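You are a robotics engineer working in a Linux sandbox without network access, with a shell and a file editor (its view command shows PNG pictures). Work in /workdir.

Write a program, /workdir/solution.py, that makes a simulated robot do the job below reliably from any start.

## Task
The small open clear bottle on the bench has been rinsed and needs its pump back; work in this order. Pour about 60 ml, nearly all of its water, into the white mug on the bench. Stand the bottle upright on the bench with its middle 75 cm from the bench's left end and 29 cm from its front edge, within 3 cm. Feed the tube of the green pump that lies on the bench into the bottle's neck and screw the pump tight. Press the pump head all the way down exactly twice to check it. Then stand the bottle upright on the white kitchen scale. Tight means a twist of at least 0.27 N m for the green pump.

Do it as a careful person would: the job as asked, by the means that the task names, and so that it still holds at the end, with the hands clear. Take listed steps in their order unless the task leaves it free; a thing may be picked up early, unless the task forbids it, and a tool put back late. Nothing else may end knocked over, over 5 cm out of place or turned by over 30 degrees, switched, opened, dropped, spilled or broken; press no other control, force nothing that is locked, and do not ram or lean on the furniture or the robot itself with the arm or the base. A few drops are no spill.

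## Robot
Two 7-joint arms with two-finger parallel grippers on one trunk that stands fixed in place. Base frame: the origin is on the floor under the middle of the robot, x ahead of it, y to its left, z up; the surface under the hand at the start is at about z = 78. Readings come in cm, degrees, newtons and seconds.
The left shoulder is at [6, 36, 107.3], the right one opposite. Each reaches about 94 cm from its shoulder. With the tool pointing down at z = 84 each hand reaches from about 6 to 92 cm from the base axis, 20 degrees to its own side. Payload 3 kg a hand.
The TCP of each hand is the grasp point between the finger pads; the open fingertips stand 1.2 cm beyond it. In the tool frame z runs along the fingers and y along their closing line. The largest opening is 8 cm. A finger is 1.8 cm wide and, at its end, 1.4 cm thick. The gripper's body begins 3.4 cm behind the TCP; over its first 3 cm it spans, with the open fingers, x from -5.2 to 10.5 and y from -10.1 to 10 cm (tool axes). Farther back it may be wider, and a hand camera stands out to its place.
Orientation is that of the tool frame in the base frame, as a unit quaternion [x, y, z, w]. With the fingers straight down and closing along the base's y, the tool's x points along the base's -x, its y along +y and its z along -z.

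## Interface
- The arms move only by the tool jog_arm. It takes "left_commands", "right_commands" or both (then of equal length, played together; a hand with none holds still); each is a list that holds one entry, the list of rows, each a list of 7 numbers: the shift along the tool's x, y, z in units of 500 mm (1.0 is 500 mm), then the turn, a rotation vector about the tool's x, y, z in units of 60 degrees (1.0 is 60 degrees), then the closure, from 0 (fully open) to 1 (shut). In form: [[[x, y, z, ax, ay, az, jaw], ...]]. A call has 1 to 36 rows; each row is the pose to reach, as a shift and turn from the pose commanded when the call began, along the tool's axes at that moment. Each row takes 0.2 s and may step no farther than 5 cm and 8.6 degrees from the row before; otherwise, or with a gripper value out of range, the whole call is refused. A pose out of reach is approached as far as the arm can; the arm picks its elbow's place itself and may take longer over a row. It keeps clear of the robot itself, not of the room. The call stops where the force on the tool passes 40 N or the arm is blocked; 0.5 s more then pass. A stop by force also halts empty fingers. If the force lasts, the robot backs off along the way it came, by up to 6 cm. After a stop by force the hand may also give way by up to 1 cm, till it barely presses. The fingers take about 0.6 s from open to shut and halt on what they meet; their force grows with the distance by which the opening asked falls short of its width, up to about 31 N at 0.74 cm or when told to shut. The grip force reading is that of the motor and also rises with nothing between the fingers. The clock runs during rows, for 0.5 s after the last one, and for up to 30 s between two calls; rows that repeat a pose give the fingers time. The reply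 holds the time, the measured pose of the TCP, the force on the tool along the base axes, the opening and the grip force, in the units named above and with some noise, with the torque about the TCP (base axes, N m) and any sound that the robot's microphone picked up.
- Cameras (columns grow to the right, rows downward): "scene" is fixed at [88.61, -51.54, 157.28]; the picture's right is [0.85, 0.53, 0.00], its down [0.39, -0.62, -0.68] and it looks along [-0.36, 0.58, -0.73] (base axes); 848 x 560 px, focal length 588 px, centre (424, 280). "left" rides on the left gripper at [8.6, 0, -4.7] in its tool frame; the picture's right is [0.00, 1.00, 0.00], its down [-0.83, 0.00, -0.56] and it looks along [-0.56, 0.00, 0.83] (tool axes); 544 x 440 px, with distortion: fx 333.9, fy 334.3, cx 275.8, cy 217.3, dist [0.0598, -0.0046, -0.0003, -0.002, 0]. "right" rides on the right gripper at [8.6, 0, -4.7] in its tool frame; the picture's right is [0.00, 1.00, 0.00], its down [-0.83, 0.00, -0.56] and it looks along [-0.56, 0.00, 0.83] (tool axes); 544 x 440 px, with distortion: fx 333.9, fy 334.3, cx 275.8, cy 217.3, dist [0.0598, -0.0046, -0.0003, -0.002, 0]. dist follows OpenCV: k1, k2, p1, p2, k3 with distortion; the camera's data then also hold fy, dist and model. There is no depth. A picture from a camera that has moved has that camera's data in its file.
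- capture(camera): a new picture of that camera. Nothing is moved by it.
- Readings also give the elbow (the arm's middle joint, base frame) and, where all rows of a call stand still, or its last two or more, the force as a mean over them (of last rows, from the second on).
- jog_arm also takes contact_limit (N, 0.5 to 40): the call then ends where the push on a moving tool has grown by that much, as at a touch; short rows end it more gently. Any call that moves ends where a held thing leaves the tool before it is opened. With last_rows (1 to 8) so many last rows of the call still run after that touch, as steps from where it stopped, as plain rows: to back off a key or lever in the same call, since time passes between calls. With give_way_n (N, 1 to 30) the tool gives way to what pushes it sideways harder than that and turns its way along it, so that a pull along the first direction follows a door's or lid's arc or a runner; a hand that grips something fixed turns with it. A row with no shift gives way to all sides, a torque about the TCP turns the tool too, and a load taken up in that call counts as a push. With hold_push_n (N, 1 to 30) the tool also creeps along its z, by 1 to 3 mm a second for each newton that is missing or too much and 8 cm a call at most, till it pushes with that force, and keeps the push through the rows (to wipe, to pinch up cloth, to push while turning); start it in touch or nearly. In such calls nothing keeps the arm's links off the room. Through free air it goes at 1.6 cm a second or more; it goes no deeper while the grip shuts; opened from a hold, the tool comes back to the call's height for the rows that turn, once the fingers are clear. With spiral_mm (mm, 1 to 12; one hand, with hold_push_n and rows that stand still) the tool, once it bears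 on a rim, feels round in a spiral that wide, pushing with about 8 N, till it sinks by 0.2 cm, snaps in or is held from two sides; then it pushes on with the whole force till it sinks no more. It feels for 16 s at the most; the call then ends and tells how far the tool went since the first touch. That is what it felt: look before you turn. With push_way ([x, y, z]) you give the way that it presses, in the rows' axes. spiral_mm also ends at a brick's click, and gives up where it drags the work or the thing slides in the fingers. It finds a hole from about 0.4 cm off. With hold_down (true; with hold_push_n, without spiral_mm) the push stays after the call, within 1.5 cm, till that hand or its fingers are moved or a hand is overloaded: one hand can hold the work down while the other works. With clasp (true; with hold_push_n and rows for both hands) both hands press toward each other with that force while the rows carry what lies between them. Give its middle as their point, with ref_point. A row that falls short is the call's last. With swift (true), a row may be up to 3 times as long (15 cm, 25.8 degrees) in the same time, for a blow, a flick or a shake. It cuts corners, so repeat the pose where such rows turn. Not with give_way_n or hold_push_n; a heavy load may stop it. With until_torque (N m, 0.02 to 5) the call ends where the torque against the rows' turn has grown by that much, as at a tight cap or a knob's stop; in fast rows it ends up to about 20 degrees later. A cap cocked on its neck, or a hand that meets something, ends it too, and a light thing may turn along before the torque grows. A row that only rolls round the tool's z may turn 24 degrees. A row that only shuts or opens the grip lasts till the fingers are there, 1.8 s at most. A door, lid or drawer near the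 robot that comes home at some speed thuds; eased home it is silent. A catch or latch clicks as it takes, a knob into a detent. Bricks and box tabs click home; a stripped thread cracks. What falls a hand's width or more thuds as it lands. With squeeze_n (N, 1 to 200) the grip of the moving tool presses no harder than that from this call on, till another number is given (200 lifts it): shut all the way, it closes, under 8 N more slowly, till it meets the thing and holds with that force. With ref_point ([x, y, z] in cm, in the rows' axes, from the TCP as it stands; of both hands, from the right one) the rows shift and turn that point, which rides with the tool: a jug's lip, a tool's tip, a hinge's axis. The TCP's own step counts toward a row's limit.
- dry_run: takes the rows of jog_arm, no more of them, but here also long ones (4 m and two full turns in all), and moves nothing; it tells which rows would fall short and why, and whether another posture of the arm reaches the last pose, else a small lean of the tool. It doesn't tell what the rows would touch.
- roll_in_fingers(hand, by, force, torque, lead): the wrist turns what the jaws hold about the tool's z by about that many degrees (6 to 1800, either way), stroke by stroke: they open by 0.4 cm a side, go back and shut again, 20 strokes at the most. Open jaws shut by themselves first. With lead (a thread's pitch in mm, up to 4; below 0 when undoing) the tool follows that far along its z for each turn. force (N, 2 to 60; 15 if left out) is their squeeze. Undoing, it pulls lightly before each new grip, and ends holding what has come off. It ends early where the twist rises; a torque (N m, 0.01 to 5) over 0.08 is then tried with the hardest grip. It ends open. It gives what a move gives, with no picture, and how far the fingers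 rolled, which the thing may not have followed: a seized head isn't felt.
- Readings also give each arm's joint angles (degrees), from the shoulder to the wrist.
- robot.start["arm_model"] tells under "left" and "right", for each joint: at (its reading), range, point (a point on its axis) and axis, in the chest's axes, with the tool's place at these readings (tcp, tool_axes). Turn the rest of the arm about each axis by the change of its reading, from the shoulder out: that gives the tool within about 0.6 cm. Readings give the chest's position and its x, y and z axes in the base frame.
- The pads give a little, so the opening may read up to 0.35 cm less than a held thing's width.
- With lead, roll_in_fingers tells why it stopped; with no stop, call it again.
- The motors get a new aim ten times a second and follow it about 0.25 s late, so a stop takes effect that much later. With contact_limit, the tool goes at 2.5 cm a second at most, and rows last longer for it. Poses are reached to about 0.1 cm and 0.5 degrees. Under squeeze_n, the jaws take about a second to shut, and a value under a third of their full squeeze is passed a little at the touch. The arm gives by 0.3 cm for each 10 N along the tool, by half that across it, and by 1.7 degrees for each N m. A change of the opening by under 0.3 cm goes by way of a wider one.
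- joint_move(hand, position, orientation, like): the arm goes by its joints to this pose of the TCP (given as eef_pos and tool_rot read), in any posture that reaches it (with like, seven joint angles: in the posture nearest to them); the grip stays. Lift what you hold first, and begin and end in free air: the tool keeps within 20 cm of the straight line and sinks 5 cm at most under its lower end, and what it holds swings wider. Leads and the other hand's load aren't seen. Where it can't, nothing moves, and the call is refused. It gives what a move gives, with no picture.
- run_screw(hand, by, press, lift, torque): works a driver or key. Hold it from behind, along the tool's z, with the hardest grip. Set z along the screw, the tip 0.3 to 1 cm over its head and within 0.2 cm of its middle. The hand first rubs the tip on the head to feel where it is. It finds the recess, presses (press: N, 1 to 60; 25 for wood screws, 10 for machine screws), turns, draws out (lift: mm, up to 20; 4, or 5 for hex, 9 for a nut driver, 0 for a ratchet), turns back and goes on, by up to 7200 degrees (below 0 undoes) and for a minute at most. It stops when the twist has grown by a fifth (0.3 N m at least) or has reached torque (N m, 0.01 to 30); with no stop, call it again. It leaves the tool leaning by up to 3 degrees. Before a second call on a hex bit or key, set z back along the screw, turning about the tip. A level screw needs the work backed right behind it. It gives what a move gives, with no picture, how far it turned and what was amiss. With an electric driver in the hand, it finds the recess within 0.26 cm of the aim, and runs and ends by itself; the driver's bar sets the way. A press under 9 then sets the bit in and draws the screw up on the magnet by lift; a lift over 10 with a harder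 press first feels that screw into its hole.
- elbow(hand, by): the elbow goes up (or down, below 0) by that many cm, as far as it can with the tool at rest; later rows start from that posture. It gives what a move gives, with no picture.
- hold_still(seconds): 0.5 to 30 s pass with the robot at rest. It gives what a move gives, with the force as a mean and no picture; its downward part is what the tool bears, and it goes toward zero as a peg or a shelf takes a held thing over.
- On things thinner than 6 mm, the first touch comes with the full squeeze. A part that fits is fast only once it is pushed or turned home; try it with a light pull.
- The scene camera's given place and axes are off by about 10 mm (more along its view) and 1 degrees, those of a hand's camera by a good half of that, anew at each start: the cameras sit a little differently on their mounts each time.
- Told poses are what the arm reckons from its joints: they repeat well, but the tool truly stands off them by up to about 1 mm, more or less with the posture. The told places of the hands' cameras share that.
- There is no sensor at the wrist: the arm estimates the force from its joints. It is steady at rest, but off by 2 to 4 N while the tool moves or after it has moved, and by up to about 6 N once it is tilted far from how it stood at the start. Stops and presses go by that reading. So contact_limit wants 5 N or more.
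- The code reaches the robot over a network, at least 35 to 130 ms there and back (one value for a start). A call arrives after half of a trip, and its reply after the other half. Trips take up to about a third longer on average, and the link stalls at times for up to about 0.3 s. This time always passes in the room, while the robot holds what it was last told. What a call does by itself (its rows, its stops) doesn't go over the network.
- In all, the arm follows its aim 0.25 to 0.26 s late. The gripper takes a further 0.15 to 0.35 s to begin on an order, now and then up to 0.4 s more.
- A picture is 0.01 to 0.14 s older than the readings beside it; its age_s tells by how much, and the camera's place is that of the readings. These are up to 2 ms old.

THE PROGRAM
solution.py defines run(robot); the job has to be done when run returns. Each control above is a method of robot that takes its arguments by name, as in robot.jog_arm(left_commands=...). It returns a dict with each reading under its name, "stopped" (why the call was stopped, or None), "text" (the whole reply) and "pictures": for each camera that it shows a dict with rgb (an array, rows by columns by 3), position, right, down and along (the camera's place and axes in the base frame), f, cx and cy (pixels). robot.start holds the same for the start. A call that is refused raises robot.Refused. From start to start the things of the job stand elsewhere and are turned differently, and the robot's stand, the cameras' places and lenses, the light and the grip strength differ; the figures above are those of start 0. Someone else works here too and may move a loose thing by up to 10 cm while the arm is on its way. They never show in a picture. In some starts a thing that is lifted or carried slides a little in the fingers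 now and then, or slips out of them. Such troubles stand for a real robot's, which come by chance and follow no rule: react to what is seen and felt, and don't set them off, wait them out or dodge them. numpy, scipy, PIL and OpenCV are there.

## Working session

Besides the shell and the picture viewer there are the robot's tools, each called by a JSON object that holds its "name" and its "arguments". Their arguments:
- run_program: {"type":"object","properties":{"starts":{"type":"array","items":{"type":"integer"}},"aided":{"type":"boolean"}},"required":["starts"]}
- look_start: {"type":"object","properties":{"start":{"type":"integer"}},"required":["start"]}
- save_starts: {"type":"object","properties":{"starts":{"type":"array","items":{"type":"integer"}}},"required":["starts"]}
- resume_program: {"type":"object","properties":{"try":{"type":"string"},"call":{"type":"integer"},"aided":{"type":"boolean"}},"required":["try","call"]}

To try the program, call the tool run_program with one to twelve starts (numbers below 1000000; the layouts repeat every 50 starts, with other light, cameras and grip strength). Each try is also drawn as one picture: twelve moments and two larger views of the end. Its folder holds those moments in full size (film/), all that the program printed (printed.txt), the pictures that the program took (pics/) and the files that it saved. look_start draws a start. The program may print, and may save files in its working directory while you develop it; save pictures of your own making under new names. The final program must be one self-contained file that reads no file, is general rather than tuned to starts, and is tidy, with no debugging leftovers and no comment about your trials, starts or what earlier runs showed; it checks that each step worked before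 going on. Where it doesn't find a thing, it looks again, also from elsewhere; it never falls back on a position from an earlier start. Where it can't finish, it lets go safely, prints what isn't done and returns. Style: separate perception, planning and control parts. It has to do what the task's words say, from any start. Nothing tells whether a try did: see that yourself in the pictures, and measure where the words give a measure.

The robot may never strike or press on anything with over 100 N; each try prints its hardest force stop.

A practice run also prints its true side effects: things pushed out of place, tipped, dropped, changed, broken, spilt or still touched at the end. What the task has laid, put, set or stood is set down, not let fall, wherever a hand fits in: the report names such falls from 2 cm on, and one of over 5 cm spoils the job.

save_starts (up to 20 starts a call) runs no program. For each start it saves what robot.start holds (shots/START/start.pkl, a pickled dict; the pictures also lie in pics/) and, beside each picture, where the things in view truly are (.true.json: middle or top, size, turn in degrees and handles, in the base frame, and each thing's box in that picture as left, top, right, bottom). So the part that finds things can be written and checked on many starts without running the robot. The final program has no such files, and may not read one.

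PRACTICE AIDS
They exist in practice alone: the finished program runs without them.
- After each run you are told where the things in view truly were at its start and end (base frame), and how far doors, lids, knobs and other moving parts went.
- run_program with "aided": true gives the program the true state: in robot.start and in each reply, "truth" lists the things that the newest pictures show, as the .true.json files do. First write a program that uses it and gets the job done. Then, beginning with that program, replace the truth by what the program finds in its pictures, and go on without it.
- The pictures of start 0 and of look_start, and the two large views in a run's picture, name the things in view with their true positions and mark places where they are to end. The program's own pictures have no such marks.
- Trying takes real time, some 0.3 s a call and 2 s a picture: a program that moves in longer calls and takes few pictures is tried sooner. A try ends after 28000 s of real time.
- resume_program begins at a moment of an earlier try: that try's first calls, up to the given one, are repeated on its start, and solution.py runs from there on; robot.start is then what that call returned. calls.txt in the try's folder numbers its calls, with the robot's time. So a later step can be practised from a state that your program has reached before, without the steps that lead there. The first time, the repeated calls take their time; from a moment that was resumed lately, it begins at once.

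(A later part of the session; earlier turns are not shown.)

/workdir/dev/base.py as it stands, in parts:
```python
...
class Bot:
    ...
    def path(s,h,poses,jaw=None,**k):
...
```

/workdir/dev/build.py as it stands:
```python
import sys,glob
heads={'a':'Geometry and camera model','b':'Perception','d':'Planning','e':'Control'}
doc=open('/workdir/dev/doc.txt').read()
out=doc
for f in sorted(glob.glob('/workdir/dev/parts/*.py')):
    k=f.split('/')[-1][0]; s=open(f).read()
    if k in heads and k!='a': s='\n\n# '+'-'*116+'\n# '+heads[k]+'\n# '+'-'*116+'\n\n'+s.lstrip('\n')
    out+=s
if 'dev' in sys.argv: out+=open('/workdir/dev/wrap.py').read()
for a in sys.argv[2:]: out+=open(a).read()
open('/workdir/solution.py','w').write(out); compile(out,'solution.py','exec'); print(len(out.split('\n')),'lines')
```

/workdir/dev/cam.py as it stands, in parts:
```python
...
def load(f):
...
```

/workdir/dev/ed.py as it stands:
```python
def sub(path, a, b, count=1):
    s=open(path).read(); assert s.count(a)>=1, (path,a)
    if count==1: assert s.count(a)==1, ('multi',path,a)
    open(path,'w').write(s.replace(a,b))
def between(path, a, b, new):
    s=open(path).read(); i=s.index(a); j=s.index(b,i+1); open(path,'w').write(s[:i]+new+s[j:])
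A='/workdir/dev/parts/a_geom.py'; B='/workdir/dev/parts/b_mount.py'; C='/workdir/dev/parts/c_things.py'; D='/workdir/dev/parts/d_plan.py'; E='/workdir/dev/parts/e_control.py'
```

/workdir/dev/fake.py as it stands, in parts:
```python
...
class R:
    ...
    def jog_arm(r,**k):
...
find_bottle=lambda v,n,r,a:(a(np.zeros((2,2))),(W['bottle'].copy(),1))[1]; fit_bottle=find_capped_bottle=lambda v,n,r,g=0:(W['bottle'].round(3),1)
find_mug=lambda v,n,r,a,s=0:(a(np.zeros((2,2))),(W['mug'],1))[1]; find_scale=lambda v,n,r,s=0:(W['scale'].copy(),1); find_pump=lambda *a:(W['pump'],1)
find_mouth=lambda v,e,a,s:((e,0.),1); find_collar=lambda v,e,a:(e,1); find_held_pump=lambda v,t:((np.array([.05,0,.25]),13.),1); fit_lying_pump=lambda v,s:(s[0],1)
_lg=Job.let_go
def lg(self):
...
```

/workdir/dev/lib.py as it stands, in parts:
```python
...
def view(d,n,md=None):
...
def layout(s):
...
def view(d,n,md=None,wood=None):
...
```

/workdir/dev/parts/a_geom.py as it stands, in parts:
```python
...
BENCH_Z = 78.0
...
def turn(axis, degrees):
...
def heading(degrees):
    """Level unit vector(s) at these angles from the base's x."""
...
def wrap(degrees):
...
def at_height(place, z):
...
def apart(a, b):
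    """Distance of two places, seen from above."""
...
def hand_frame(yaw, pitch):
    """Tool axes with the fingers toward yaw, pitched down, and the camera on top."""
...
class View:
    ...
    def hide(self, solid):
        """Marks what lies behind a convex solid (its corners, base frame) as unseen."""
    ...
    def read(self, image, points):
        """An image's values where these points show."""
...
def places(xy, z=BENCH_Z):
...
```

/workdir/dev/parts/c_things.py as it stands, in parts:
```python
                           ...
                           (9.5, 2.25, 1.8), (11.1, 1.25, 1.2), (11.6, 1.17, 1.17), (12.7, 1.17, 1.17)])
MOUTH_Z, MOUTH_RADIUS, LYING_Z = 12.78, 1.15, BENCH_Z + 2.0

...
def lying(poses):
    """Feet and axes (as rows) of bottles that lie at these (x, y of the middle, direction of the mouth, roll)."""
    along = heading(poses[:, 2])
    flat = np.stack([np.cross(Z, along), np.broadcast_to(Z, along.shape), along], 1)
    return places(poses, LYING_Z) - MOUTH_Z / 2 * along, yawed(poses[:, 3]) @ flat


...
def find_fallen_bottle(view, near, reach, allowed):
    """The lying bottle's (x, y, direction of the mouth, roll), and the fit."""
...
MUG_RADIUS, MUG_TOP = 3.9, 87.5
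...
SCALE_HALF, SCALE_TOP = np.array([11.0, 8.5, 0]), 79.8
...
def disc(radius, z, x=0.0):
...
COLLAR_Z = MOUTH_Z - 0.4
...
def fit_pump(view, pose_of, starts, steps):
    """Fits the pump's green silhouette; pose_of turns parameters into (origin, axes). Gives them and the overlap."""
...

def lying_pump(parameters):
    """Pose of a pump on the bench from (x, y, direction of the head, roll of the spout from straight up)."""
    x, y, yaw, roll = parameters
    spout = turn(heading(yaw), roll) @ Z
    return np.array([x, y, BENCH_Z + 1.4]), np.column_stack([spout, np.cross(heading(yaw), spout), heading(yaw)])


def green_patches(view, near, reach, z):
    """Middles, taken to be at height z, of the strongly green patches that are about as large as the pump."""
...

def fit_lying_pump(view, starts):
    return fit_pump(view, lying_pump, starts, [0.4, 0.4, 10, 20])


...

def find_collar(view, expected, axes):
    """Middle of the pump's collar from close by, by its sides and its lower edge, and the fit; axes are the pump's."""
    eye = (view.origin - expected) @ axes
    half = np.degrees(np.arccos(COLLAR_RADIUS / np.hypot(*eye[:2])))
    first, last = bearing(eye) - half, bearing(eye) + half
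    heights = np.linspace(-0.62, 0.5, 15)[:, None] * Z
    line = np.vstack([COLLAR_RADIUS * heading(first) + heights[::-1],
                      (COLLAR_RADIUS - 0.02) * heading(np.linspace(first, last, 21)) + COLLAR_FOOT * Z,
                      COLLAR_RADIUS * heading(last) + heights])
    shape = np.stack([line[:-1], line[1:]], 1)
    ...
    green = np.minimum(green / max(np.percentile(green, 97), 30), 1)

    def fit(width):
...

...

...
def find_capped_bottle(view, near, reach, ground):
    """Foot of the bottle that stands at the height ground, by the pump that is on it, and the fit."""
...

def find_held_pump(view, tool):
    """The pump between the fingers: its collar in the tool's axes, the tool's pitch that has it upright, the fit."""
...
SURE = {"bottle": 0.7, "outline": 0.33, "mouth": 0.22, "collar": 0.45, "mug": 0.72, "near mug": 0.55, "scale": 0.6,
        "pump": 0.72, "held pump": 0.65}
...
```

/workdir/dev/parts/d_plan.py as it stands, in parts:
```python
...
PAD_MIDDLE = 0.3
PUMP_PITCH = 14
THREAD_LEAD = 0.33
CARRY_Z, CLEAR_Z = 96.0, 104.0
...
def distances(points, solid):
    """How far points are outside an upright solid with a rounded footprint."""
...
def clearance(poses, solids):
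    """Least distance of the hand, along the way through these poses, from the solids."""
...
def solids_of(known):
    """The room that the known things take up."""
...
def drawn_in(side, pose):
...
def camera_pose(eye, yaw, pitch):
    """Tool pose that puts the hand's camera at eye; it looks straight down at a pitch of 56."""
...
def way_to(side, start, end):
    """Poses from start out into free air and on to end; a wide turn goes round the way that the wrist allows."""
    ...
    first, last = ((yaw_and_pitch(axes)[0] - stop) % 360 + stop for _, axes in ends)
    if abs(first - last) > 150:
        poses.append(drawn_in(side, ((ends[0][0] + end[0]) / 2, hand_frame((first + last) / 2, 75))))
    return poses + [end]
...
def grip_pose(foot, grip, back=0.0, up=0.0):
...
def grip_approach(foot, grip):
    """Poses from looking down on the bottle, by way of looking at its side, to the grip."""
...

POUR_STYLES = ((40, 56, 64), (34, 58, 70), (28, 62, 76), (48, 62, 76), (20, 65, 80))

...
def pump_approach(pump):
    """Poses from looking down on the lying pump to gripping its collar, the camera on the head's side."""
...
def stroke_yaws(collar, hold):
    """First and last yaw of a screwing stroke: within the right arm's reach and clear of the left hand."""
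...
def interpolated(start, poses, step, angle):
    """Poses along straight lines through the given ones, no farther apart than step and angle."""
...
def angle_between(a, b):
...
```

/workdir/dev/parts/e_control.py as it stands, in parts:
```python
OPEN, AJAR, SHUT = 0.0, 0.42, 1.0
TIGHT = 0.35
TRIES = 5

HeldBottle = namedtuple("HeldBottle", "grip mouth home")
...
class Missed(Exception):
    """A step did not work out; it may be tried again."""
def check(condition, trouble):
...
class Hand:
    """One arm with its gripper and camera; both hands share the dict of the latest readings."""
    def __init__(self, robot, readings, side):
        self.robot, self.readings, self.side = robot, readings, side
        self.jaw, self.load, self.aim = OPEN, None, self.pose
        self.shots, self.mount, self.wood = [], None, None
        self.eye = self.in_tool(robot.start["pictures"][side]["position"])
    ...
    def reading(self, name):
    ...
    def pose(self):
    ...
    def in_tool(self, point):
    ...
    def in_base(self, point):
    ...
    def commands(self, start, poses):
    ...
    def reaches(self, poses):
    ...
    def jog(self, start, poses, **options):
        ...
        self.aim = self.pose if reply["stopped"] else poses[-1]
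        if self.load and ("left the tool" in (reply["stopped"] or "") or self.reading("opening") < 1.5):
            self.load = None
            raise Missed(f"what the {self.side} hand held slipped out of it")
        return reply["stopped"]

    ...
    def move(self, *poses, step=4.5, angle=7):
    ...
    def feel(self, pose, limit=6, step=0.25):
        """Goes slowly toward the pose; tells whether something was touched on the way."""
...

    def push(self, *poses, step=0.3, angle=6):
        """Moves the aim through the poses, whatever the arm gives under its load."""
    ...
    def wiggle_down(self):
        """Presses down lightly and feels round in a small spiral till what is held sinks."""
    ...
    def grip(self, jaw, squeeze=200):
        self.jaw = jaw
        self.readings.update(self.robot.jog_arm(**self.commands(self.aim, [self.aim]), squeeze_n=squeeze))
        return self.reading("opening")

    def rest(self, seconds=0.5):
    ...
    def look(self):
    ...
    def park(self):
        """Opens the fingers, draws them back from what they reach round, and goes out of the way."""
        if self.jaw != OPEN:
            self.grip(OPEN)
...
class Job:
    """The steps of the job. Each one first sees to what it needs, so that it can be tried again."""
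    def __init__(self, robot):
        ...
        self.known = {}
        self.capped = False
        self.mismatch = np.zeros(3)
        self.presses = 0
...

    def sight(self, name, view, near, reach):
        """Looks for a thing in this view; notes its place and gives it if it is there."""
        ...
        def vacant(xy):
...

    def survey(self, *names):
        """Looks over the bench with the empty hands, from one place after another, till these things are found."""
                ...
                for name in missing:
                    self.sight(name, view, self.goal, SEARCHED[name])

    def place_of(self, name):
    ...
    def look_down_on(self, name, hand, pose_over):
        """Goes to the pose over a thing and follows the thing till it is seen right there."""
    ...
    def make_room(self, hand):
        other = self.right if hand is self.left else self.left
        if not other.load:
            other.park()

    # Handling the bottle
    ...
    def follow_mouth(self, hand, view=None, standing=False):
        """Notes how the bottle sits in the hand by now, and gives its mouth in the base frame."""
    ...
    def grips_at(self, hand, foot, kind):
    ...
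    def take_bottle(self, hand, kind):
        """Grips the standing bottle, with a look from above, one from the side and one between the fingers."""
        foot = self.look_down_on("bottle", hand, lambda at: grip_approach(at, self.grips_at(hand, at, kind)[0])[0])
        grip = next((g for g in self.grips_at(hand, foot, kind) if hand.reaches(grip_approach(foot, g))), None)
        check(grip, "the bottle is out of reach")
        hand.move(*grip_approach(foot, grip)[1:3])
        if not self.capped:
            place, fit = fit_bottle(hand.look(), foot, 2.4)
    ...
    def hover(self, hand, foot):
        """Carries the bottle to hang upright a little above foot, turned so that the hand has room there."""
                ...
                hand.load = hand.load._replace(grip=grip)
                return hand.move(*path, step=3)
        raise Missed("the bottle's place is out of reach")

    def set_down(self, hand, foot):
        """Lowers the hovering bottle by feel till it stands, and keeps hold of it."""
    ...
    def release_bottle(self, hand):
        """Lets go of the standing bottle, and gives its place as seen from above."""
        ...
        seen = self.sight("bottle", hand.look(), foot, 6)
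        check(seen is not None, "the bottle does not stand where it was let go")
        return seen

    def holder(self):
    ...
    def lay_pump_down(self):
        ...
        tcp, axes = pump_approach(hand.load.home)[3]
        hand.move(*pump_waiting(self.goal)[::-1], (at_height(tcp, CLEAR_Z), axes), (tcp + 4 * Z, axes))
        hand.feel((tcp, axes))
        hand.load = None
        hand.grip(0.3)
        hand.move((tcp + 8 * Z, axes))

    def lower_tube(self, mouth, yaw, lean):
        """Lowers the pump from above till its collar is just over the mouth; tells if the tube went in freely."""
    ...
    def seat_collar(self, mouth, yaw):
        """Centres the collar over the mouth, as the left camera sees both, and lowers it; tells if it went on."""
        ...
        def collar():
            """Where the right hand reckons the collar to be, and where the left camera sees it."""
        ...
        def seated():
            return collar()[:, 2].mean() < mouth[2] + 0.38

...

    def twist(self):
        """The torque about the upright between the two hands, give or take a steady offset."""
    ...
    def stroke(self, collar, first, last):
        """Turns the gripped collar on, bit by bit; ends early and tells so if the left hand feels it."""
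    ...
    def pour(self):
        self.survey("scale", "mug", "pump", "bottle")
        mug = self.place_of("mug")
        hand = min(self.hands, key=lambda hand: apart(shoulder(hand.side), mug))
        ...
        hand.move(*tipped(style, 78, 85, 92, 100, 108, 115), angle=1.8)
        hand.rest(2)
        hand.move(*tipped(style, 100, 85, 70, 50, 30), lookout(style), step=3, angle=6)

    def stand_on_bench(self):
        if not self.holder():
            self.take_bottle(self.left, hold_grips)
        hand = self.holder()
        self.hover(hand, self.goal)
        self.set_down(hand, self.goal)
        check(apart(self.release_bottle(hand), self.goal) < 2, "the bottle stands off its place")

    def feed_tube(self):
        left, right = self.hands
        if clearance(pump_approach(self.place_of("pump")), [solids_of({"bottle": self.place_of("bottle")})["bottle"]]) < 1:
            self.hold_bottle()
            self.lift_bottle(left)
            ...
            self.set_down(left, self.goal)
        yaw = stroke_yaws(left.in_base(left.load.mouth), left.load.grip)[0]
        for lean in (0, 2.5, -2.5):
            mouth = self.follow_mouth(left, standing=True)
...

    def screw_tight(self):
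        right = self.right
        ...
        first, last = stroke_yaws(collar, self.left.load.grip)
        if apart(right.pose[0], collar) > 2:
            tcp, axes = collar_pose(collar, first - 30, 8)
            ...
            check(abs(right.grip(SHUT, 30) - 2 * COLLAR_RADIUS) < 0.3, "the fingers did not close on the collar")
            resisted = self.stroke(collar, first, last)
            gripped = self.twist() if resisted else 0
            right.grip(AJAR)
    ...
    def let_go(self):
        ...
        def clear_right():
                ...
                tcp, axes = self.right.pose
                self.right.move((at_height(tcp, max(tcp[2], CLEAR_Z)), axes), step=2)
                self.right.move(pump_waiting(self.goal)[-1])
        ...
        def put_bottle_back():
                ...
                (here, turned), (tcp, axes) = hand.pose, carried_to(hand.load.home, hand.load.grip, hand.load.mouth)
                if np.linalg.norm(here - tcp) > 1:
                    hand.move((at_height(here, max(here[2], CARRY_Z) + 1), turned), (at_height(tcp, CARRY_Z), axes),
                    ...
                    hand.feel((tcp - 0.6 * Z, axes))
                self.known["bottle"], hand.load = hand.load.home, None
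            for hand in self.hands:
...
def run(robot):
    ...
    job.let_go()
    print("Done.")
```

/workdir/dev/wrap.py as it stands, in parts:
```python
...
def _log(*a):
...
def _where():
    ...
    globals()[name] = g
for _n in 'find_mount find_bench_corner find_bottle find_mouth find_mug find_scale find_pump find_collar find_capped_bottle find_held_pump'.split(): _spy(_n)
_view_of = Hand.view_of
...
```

```bash
cd /workdir && python - <<'EOF'
exec(open('dev/ed.py').read())
# perception
sub(C,'''def lying_pump(parameters):
    """Pose of a pump on the bench from (x, y, direction of the head, roll of the spout from straight up)."""''','''def lying_pump(parameters, z=BENCH_Z + 1.4):
    """Pose of a level pump from (x, y, direction of the head, roll of the spout from straight up)."""''')
sub(C,'np.array([x, y, BENCH_Z + 1.4]), np.column','np.array([x, y, z]), np.column')
between(C,'def fit_lying_pump(','def find_collar(','''def fit_lying_pump(view, starts, z=BENCH_Z + 1.4):
    return fit_pump(view, lambda parameters: lying_pump(parameters, z), starts, [0.4, 0.4, 10, 20])


def find_pump(view, near, reach, z=BENCH_Z + 1.4, rolls=(-112, 112)):
    """Parameters of the lying pump, and the fit."""
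    fits = [fit_lying_pump(view, [(*(middle - 1.3 * heading(yaw))[:2], yaw, roll)
                                  for yaw in range(0, 360, 15) for roll in rolls], z)
            for middle in green_patches(view, near, reach, z)]
    return max(fits, key=lambda f: f[1], default=(None, 0))


''')
sub(C,'''def find_held_pump(''','''def find_fallen_capped_bottle(view, near, reach, ground):
    """The (x, y, direction of the mouth) of the bottle that lies at the height ground, by its pump, and the fit."""
    pump, fit = find_pump(view, near, reach + 8, ground + LYING_AXIS, range(0, 360, 45))
    if pump is None:
        return None, 0
    return np.array([*(pump[:2] - (COLLAR_Z - MOUTH_Z / 2) * heading(pump[2])[:2]), pump[2]]), fit


def find_held_pump(''')
sub(C,'MOUTH_Z, MOUTH_RADIUS, LYING_Z = 12.78, 1.15, BENCH_Z + 2.0','MOUTH_Z, MOUTH_RADIUS, LYING_AXIS = 12.78, 1.15, 2.0')
sub(C,'places(poses, LYING_Z)','places(poses, BENCH_Z + LYING_AXIS)')
between(C,'SURE = ','SEARCHED','''SURE = {"bottle": 0.55, "near bottle": 0.42, "fallen bottle": 0.62, "capped bottle": 0.7, "outline": 0.3, "mouth": 0.22,
        "collar": 0.45, "mug": 0.72, "near mug": 0.55, "scale": 0.6, "pump": 0.72, "held pump": 0.65}
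''')
# planning
sub(D,'''    if abs(first - last) > 150:
        poses.append(drawn_in(side, ((ends[0][0] + end[0]) / 2, hand_frame((first + last) / 2, 75))))''','''    if abs(first - last) > 130:
        poses.append(drawn_in(side, ((ends[0][0] + end[0]) / 2, hand_frame((first + last) / 2, 85))))''')
sub(D,'''POUR_STYLES = ''','''def fallen_approach(side, spot, direction):
    """Poses from looking down on the bottle that lies on spot to gripping its middle, the camera on the mouth's side."""
    axes = hand_frame(direction, 90 + RAISING_PITCH)
    return [drawn_in(side, camera_pose(spot + 32 * Z + 8 * heading(direction), direction, 74)),
            (spot + 13 * Z, axes), (spot + (LYING_AXIS + PAD_MIDDLE) * Z, axes)]


def raising(start, foot, grip):
    """Poses that take the bottle from lying in the fingers at start to hanging upright over foot."""
    (above, turned), (tcp, axes) = grip_approach(foot, grip)[0], grip_pose(foot, grip)
    return way_to(grip.side, start, (at_height(above, CLEAR_Z), turned)) + [(at_height(tcp, CARRY_Z + 2), axes)]


POUR_STYLES = ''')
sub(D,'PUMP_PITCH = 14\n','PUMP_PITCH, RAISING_PITCH = 14, 8\n')
# control
sub(E,'self.jaw, self.load, self.aim = OPEN, None, self.pose\n','self.jaw, self.width, self.load, self.aim = OPEN, 8.0, None, self.pose\n')
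between(E,'        if self.load and ("left the tool"','        return reply["stopped"]','''        if self.load and ("left the tool" in (reply["stopped"] or "") or self.reading("opening") < self.width - 1.25):
            self.rest(1)
            self.width = self.reading("opening")
            self.load = self.load if self.width > 0.3 else None
            raise Missed(f"what the {self.side} hand held has slipped")
''')
sub(E,'''    def push(self''','''    def lower(self, pose):
        """Lowers what is held toward the pose by feel, till it bears on something twice running at one height."""
        for _ in range(6):
            height = self.pose[0][2]
            if not self.feel(pose, step=0.45) or height - self.pose[0][2] < 0.4:
                return

    def push(self''')
sub(E,'''squeeze_n=squeeze))
        return self.reading("opening")''','''squeeze_n=squeeze))
        self.width = self.reading("opening")
        return self.width''')
sub(E,'''        self.capped = False
''','''        self.fallen = None
        self.handled = self.poured = self.spilled = self.capped = False
''')
between(E,'    def sight(self','    def survey(self','''    def vacant(self, xy, *names):
        """Which of these spots are not taken by the named things."""
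        solids = solids_of(self.known)
        return np.all([np.ones(len(xy))] + [distances(places(xy), solids[n]) > 1.5 for n in names if n in solids], 0)

    def sight_bottle(self, view, near, reach):
        """The bottle's foot, or None. If it has fallen: the spot under its middle; its direction is then noted."""
        def allowed(xy):
            return self.vacant(xy, "mug", "scale") & (np.abs(xy[:, 0] - self.goal[0]) < 28)

        ground = BENCH_Z
        if self.capped:
            if "scale" in self.known and distances(places(np.array([near])), solids_of(self.known)["scale"])[0] <= 0:
                ground = SCALE_TOP
            (foot, stands), least = find_capped_bottle(view, near, reach, ground), SURE["capped bottle"]
            fallen, lies = find_fallen_capped_bottle(view, near, reach, ground)
        else:
            if "mug" in self.known:
                view.hide(at_height(self.known["mug"], 0) + np.vstack([disc(MUG_RADIUS, z) for z in (BENCH_Z, MUG_TOP)]))
            (foot, stands), least = find_bottle(view, near, reach, allowed), SURE["bottle" if reach > 20 else "near bottle"]
            fallen, lies = find_fallen_bottle(view, near, reach, allowed) if self.handled else (None, 0)
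        self.fallen = fallen[2] if lies > max(stands + 0.05, SURE["fallen bottle"]) else None
        if self.fallen is not None:
            return at_height(fallen, ground)
        return at_height(foot, ground) if stands > least else None

    def sight(self, name, view, near, reach):
        """Looks for a thing in this view; notes its place and gives it if it is there."""
        if name == "bottle":
            place = self.sight_bottle(view, near, reach)
        else:
            finder = {"pump": find_pump, "scale": find_scale,
                      "mug": lambda *where: find_mug(*where, lambda xy: self.vacant(xy, "scale"))}[name]
            place, fit = finder(view, near, reach)
            place = place if fit > SURE[name] else None
        if place is not None:
            self.known[name] = place
        return place

''')
sub(E,'''        foot = self.look_down_on("bottle", hand, lambda at: grip_approach(at, self.grips_at(hand, at, kind)[0])[0])
''','''        self.standing_bottle()
        foot = self.look_down_on("bottle", hand, lambda at: grip_approach(at, self.grips_at(hand, at, kind)[0])[0])
        check(self.fallen is None, "the bottle has fallen over")
''')
sub(E,'''        hand.move(*grip_approach(foot, grip)[1:3])
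''','''        self.handled = True
        hand.move(*grip_approach(foot, grip)[1:3])
''')
sub(E,'''                return hand.move(*path, step=3)
''','''                hand.move(path[0], step=3)
                self.follow_mouth(hand)
                return hand.move(path[1], step=3)
''')
sub(E,'''        check(seen is not None, "the bottle does not stand where it was let go")
        return seen
''','''        check(seen is not None and self.fallen is None, "the bottle does not stand where it was let go")
        return seen

    def stand_at_goal(self, hand):
        self.hover(hand, self.goal)
        self.set_down(hand, self.goal)
        return self.release_bottle(hand)

    def standing_bottle(self):
        """The bottle's foot. If it has fallen over, it is first picked up from above and stood on its place."""
        spot, direction = self.place_of("bottle"), self.fallen
        if direction is None:
            return spot

        def can_pick(hand):
            first, *rest = fallen_approach(hand.side, spot, direction)
            return not hand.load and hand.reaches(way_to(hand.side, hand.pose, first) + rest)

        hand = next(filter(can_pick, self.hands), None)
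        check(hand, "the fallen bottle is out of reach")
        spot = self.look_down_on("bottle", hand, lambda at: fallen_approach(hand.side, at, direction)[0])
        if self.fallen is None:
            return spot
        check(abs(wrap(self.fallen - direction)) < 30, "the fallen bottle lies another way than it seemed")
        _, over, at = fallen_approach(hand.side, spot, self.fallen)
        hand.jaw = 0.15
        hand.move(over)
        hand.lower(at)
        check(hand.pose[0][2] < at[0][2] + 0.9, "the fingers met something on their way to the fallen bottle")
        del self.known["bottle"]
        check(3.2 < hand.grip(SHUT) < 5.2, "the fingers did not close on the fallen bottle")
        grip = self.grips_at(hand, self.goal, hold_grips)[0]._replace(pitch=RAISING_PITCH)
        mouth = spot + LYING_AXIS * Z + MOUTH_Z / 2 * heading(self.fallen)
        hand.load = HeldBottle(grip, hand.in_tool(mouth) * (1, 0, 1), self.goal)
        self.fallen, self.spilled = None, not self.poured
        hand.move(over, step=1.5)
        hand.move(*raising(over, self.goal, grip), step=3)
        return self.stand_at_goal(hand)
''')
sub(E,'''(at_height(tcp, CLEAR_Z), axes), (tcp + 4 * Z, axes))
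        hand.feel((tcp, axes))
''','''(at_height(tcp, CLEAR_Z), axes))
        hand.lower((tcp, axes))
''')
sub(E,'''        hand.grip(0.3)
        hand.move((tcp + 8 * Z, axes))
''','''        hand.grip(0.3)
        hand.move((hand.pose[0] + 8 * Z, axes))
''')
sub(E,'''    def twist(self):''','''    def insert_pump(self, lean):
        """One go at feeding the tube and seating the collar; tells if the pump is on the neck after it."""
        left, right = self.hands
        mouth = self.follow_mouth(left, standing=True)
        yaw = stroke_yaws(mouth, left.load.grip)[0]
        try:
            if self.lower_tube(mouth, yaw, lean) and self.seat_collar(mouth, yaw):
                return True
        except Missed:
            slipped = right.reading("opening") < 1.5
            if slipped and find_collar(left.look(), mouth + 0.3 * Z, np.eye(3))[1] > SURE["collar"]:
                return True
            raise
        tcp, axes = right.pose
        right.move((at_height(tcp, CLEAR_Z + 1), axes), step=2)
        return False

    def twist(self):''')
between(E,'''        yaw = stroke_yaws(left.in_base(left.load.mouth), left.load.grip)[0]
        for lean''','    def screw_tight(','''        check(any(self.insert_pump(lean) for lean in (0, 2.5, -2.5)), "the tube does not go into the neck")
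        self.capped, right.load = True, None
        del self.known["pump"]
        right.grip(AJAR)

''')
sub(E,'''        if clearance(pump_approach(self.place_of("pump")), [solids_of({"bottle": self.place_of("bottle")})["bottle"]]) < 1:
''','''        bottle = solids_of({"bottle": self.standing_bottle()})["bottle"]
        if clearance(pump_approach(self.place_of("pump")), [bottle]) < 1:
''')
sub(E,'if apart(right.pose[0], collar) > 2:','if np.linalg.norm(right.pose[0] - collar) > 2:')
sub(E,'''            resisted = self.stroke(collar, first, last)
''','''            on_rim = collar[2] > BENCH_Z + MOUTH_Z + ON_RIM
            if on_rim:
                right.wiggle_down()
            resisted = not on_rim and self.stroke(collar, first, last)
''')
sub(E,'< mouth[2] + 0.38','< mouth[2] + ON_RIM')
sub(E,'TIGHT = 0.35\n','TIGHT, ON_RIM = 0.35, 0.38\n')
sub(E,'''        self.survey("scale", "mug", "pump", "bottle")
''','''        if self.poured:
            return
        self.survey("scale", "mug", "pump", "bottle")
        self.standing_bottle()
        check(not self.spilled, "the bottle fell over with its water in it")
''')
sub(E,'''        hand.rest(2)
''','''        hand.rest(2)
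        check(hand.reading("opening") > 3.2, "the bottle slipped while it was tipped")
        self.poured = True
''')
sub(E,'''        hand = self.holder()
        self.hover(hand, self.goal)
        self.set_down(hand, self.goal)
        check(apart(self.release_bottle(hand), self.goal) < 2,''','''        check(apart(self.stand_at_goal(self.holder()), self.goal) < 2,''')
sub(E,'max(tcp[2], CLEAR_Z)), axes), step=2)','max(tcp[2], CLEAR_Z + 4)), axes), step=2)')
between(E,'''                if np.linalg.norm(here - tcp) > 1:''','''                self.known["bottle"], hand.load = hand.load.home''','''                if apart(here, tcp) > 1.5 or angle_between(turned, axes) > 15:
                    hand.move((at_height(here, max(here[2], CLEAR_Z)), turned), (at_height(tcp, CLEAR_Z), axes), step=3)
                if np.linalg.norm(here - tcp) > 1:
                    hand.lower((tcp - 0.6 * Z, axes))
''')
sub('dev/wrap.py',"find_capped_bottle find_held_pump'.split()","find_capped_bottle find_held_pump find_fallen_bottle find_fallen_capped_bottle'.split()")
sub('dev/fake.py',"_lg=Job.let_go","find_fallen_bottle=find_fallen_capped_bottle=lambda *a:(None,0)\n_lg=Job.let_go")
EOF
python dev/fake.py 0 | tail -3; python dev/fake.py 12 | tail -3; sed -n '/def let_go/,/^STEPS/p' dev/parts/e_control.py
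```

```text
Could not stand the bottle on the scale: <lambda>() takes from 3 to 4 positional arguments but 5 were given
Could not stand the bottle on the scale: <lambda>() takes from 3 to 4 positional arguments but 5 were given
    def let_go(self):
        """Puts back what is held and parks both hands; a hand that can't put its load down keeps it."""
        def clear_right():
            if isinstance(self.right.load, HeldPump):
                tcp, axes = self.right.pose
                self.right.move((at_height(tcp, max(tcp[2], CLEAR_Z + 4)), axes), step=2)
                self.right.move(pump_waiting(self.goal)[-1])
            elif not self.right.load:
                self.right.park()

        def put_bottle_back():
            hand = self.holder()
            if hand:
                (here, turned), (tcp, axes) = hand.pose, carried_to(hand.load.home, hand.load.grip, hand.load.mouth)
                if apart(here, tcp) > 1.5 or angle_between(turned, axes) > 15:
                    hand.move((at_height(here, max(here[2], CLEAR_Z)), turned), (at_height(tcp, CLEAR_Z), axes), step=3)
                if np.linalg.norm(here - tcp) > 1:
                    hand.lower((tcp - 0.6 * Z, axes))
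                self.known["bottle"], hand.load = hand.load.home, None
            for hand in self.hands:
                if not hand.load:
                    hand.park()

        def put_pump_back():
            if isinstance(self.right.load, HeldPump):
                self.lay_pump_down()
                self.right.park()

        for action in (clear_right, put_bottle_back, put_pump_back):
            try:
                action()
            except Exception as trouble:
                print("While letting go:", trouble)


STEPS = (("find the bottle's place on the bench", Job.find_goal),Traceback (most recent call last):
  File "/workdir/dev/parts/e_control.py", line 707, in run
    step(job)
    ~~~~^^^^^
  File "/workdir/dev/parts/e_control.py", line 643, in stand_on_scale
    scale, fit = find_scale(view, aimed_at, 13, 0.5, (aimed_at[2], 30))
                 ~~~~~~~~~~^^^^^^^^^^^^^^^^^^^^^^^^^^^^^^^^^^^^^^^^^^^^
TypeError: <lambda>() takes from 3 to 4 positional arguments but 5 were given
Traceback (most recent call last):
  File "/workdir/dev/parts/e_control.py", line 707, in run
    step(job)
    ~~~~^^^^^
  File "/workdir/dev/parts/e_control.py", line 643, in stand_on_scale
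    scale, fit = find_scale(view, aimed_at, 13, 0.5, (aimed_at[2], 30))
                 ~~~~~~~~~~^^^^^^^^^^^^^^^^^^^^^^^^^^^^^^^^^^^^^^^^^^^^
TypeError: <lambda>() takes from 3 to 4 positional arguments but 5 were given
```

```bash
cd /workdir && python - <<'EOF'
exec(open('dev/ed.py').read())
sub('dev/fake.py','find_scale=lambda v,n,r,s=0:','find_scale=lambda v,n,r,s=0,y=0:')
sub(E,'''        check(hand.reading("opening") > 3.2, "the bottle slipped while it was tipped")
''','')
sub(E,'''        self.standing_bottle()
        check(not self.spilled, "the bottle fell over with its water in it")
''','')
sub(E,'''    print("Done.")''','''    print("Not done: the pouring, as the bottle fell over with water in it" if job.spilled else "Done.")''')
sub(E,'''        """Opens the fingers, draws them back from what they reach round, and goes out of the way."""
''','''        """Unless it holds something: opens the fingers, draws them back, and goes out of the way."""
        if self.load:
            return
''')
sub(E,'''        other = self.right if hand is self.left else self.left
        if not other.load:
            other.park()
''','''        (self.right if hand is self.left else self.left).park()
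''')
sub(E,'''            elif not self.right.load:
                self.right.park()
''','''            self.right.park()
''')
sub(E,'''            for hand in self.hands:
                if not hand.load:
                    hand.park()
''','')
sub(E,'''                self.lay_pump_down()
                self.right.park()
''','''                self.lay_pump_down()
''')
sub(E,'(clear_right, put_bottle_back, put_pump_back)','(clear_right, put_bottle_back, self.left.park, put_pump_back, self.right.park)')
EOF
python dev/fake.py 0 | tail -2
cat > dev/fault.py <<'EOF'

# practice only: drops things on purpose. layout is told by the bottle's true place at the start
import glob as _glob, json as _json
def _layout():
    c = np.array(_T['clear bottle']['centre'][:2]); return min(_LAY, key=lambda k: np.linalg.norm(c - _LAY[k]))
_F = {}
def _drop(hand, tilt=0, shift=(0, 0, 0)):
    tcp, axes = hand.pose; load = hand.load; _log('##### FAULT', _F.pop('kind'))
    if tilt or any(shift): hand.move((tcp + shift, axes @ turn(Z, tilt)))
    for jaw in (0.1, 1.0): hand.readings.update(hand.robot.jog_arm(**{hand.side + '_commands': [[[0, 0, 0, 0, 0, 0, jaw]] * 3]}))
    if tilt: hand.readings.update(hand.robot.jog_arm(**hand.commands(hand.pose, interpolated(hand.pose, [(hand.pose[0], axes)], 4, 7))))
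_init = Job.__init__
def _init2(self, robot):
    _init(self, robot); _F['kind'] = _KINDS.get(_layout()); print('fault', _F['kind'])
Job.__init__ = _init2
_jog = Hand.jog
def _jog2(self, start, poses, **o):
    k, w = _F.get('kind'), _where()
    if k and self.load:
        z = self.pose[0][2]
        if k == 'empty' and w.startswith('stand_on_bench') and w.endswith('hover') and poses[-1][0][2] < 90: _drop(self, 30)
        if k == 'emptyhigh' and w.startswith('stand_on_bench') and w.endswith('hover'): _drop(self)
        if k == 'capped' and w == 'stand_on_scale/hover': _drop(self, 30, (0, 4, 0))
        if k == 'cappedscale' and w == 'stand_on_scale/hover' and poses[-1][0][2] < 90: _drop(self, 30, (0, 0, -4))
        if k == 'pumplow' and w == 'feed_tube/take_pump' and z > 82: _drop(self, 0, (0, 0, 8))
        if k == 'pumphigh' and w.endswith('lower_tube'): _drop(self)
        if k == 'pumpin' and w.endswith('lower_tube') and z < 97: _drop(self)
        if k == 'pumptip' and w.endswith('lower_tube') and z < 101.8: _drop(self)
    return _jog(self, start, poses, **o)
Hand.jog = _jog2
TRIES = 5
EOF
cat > dev/mkfault.py <<'EOF'
exec(open('/workdir/dev/lib.py').read())
K={int(a.split('=')[0])%50:a.split('=')[1] for a in sys.argv[1:]}
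LAY={s:tuple(layout(s)['clear bottle']['centre'][:2]) for s in range(30) if 'clear bottle' in layout(s)}
open('/tmp/fault.py','w').write(f'\n_KINDS={K}\n_LAY={LAY}\n'+open('/workdir/dev/fault.py').read())
os.system('python /workdir/dev/build.py dev /tmp/fault.py')
EOF
python dev/mkfault.py 106=empty 108=empty 109=emptyhigh 110=capped 111=cappedscale 112=pumplow 113=pumphigh 115=pumpin 118=pumptip 120=capped
```

```text
Done.
243.20000000000005 114 46 0.6517372131347656
1741 lines
```

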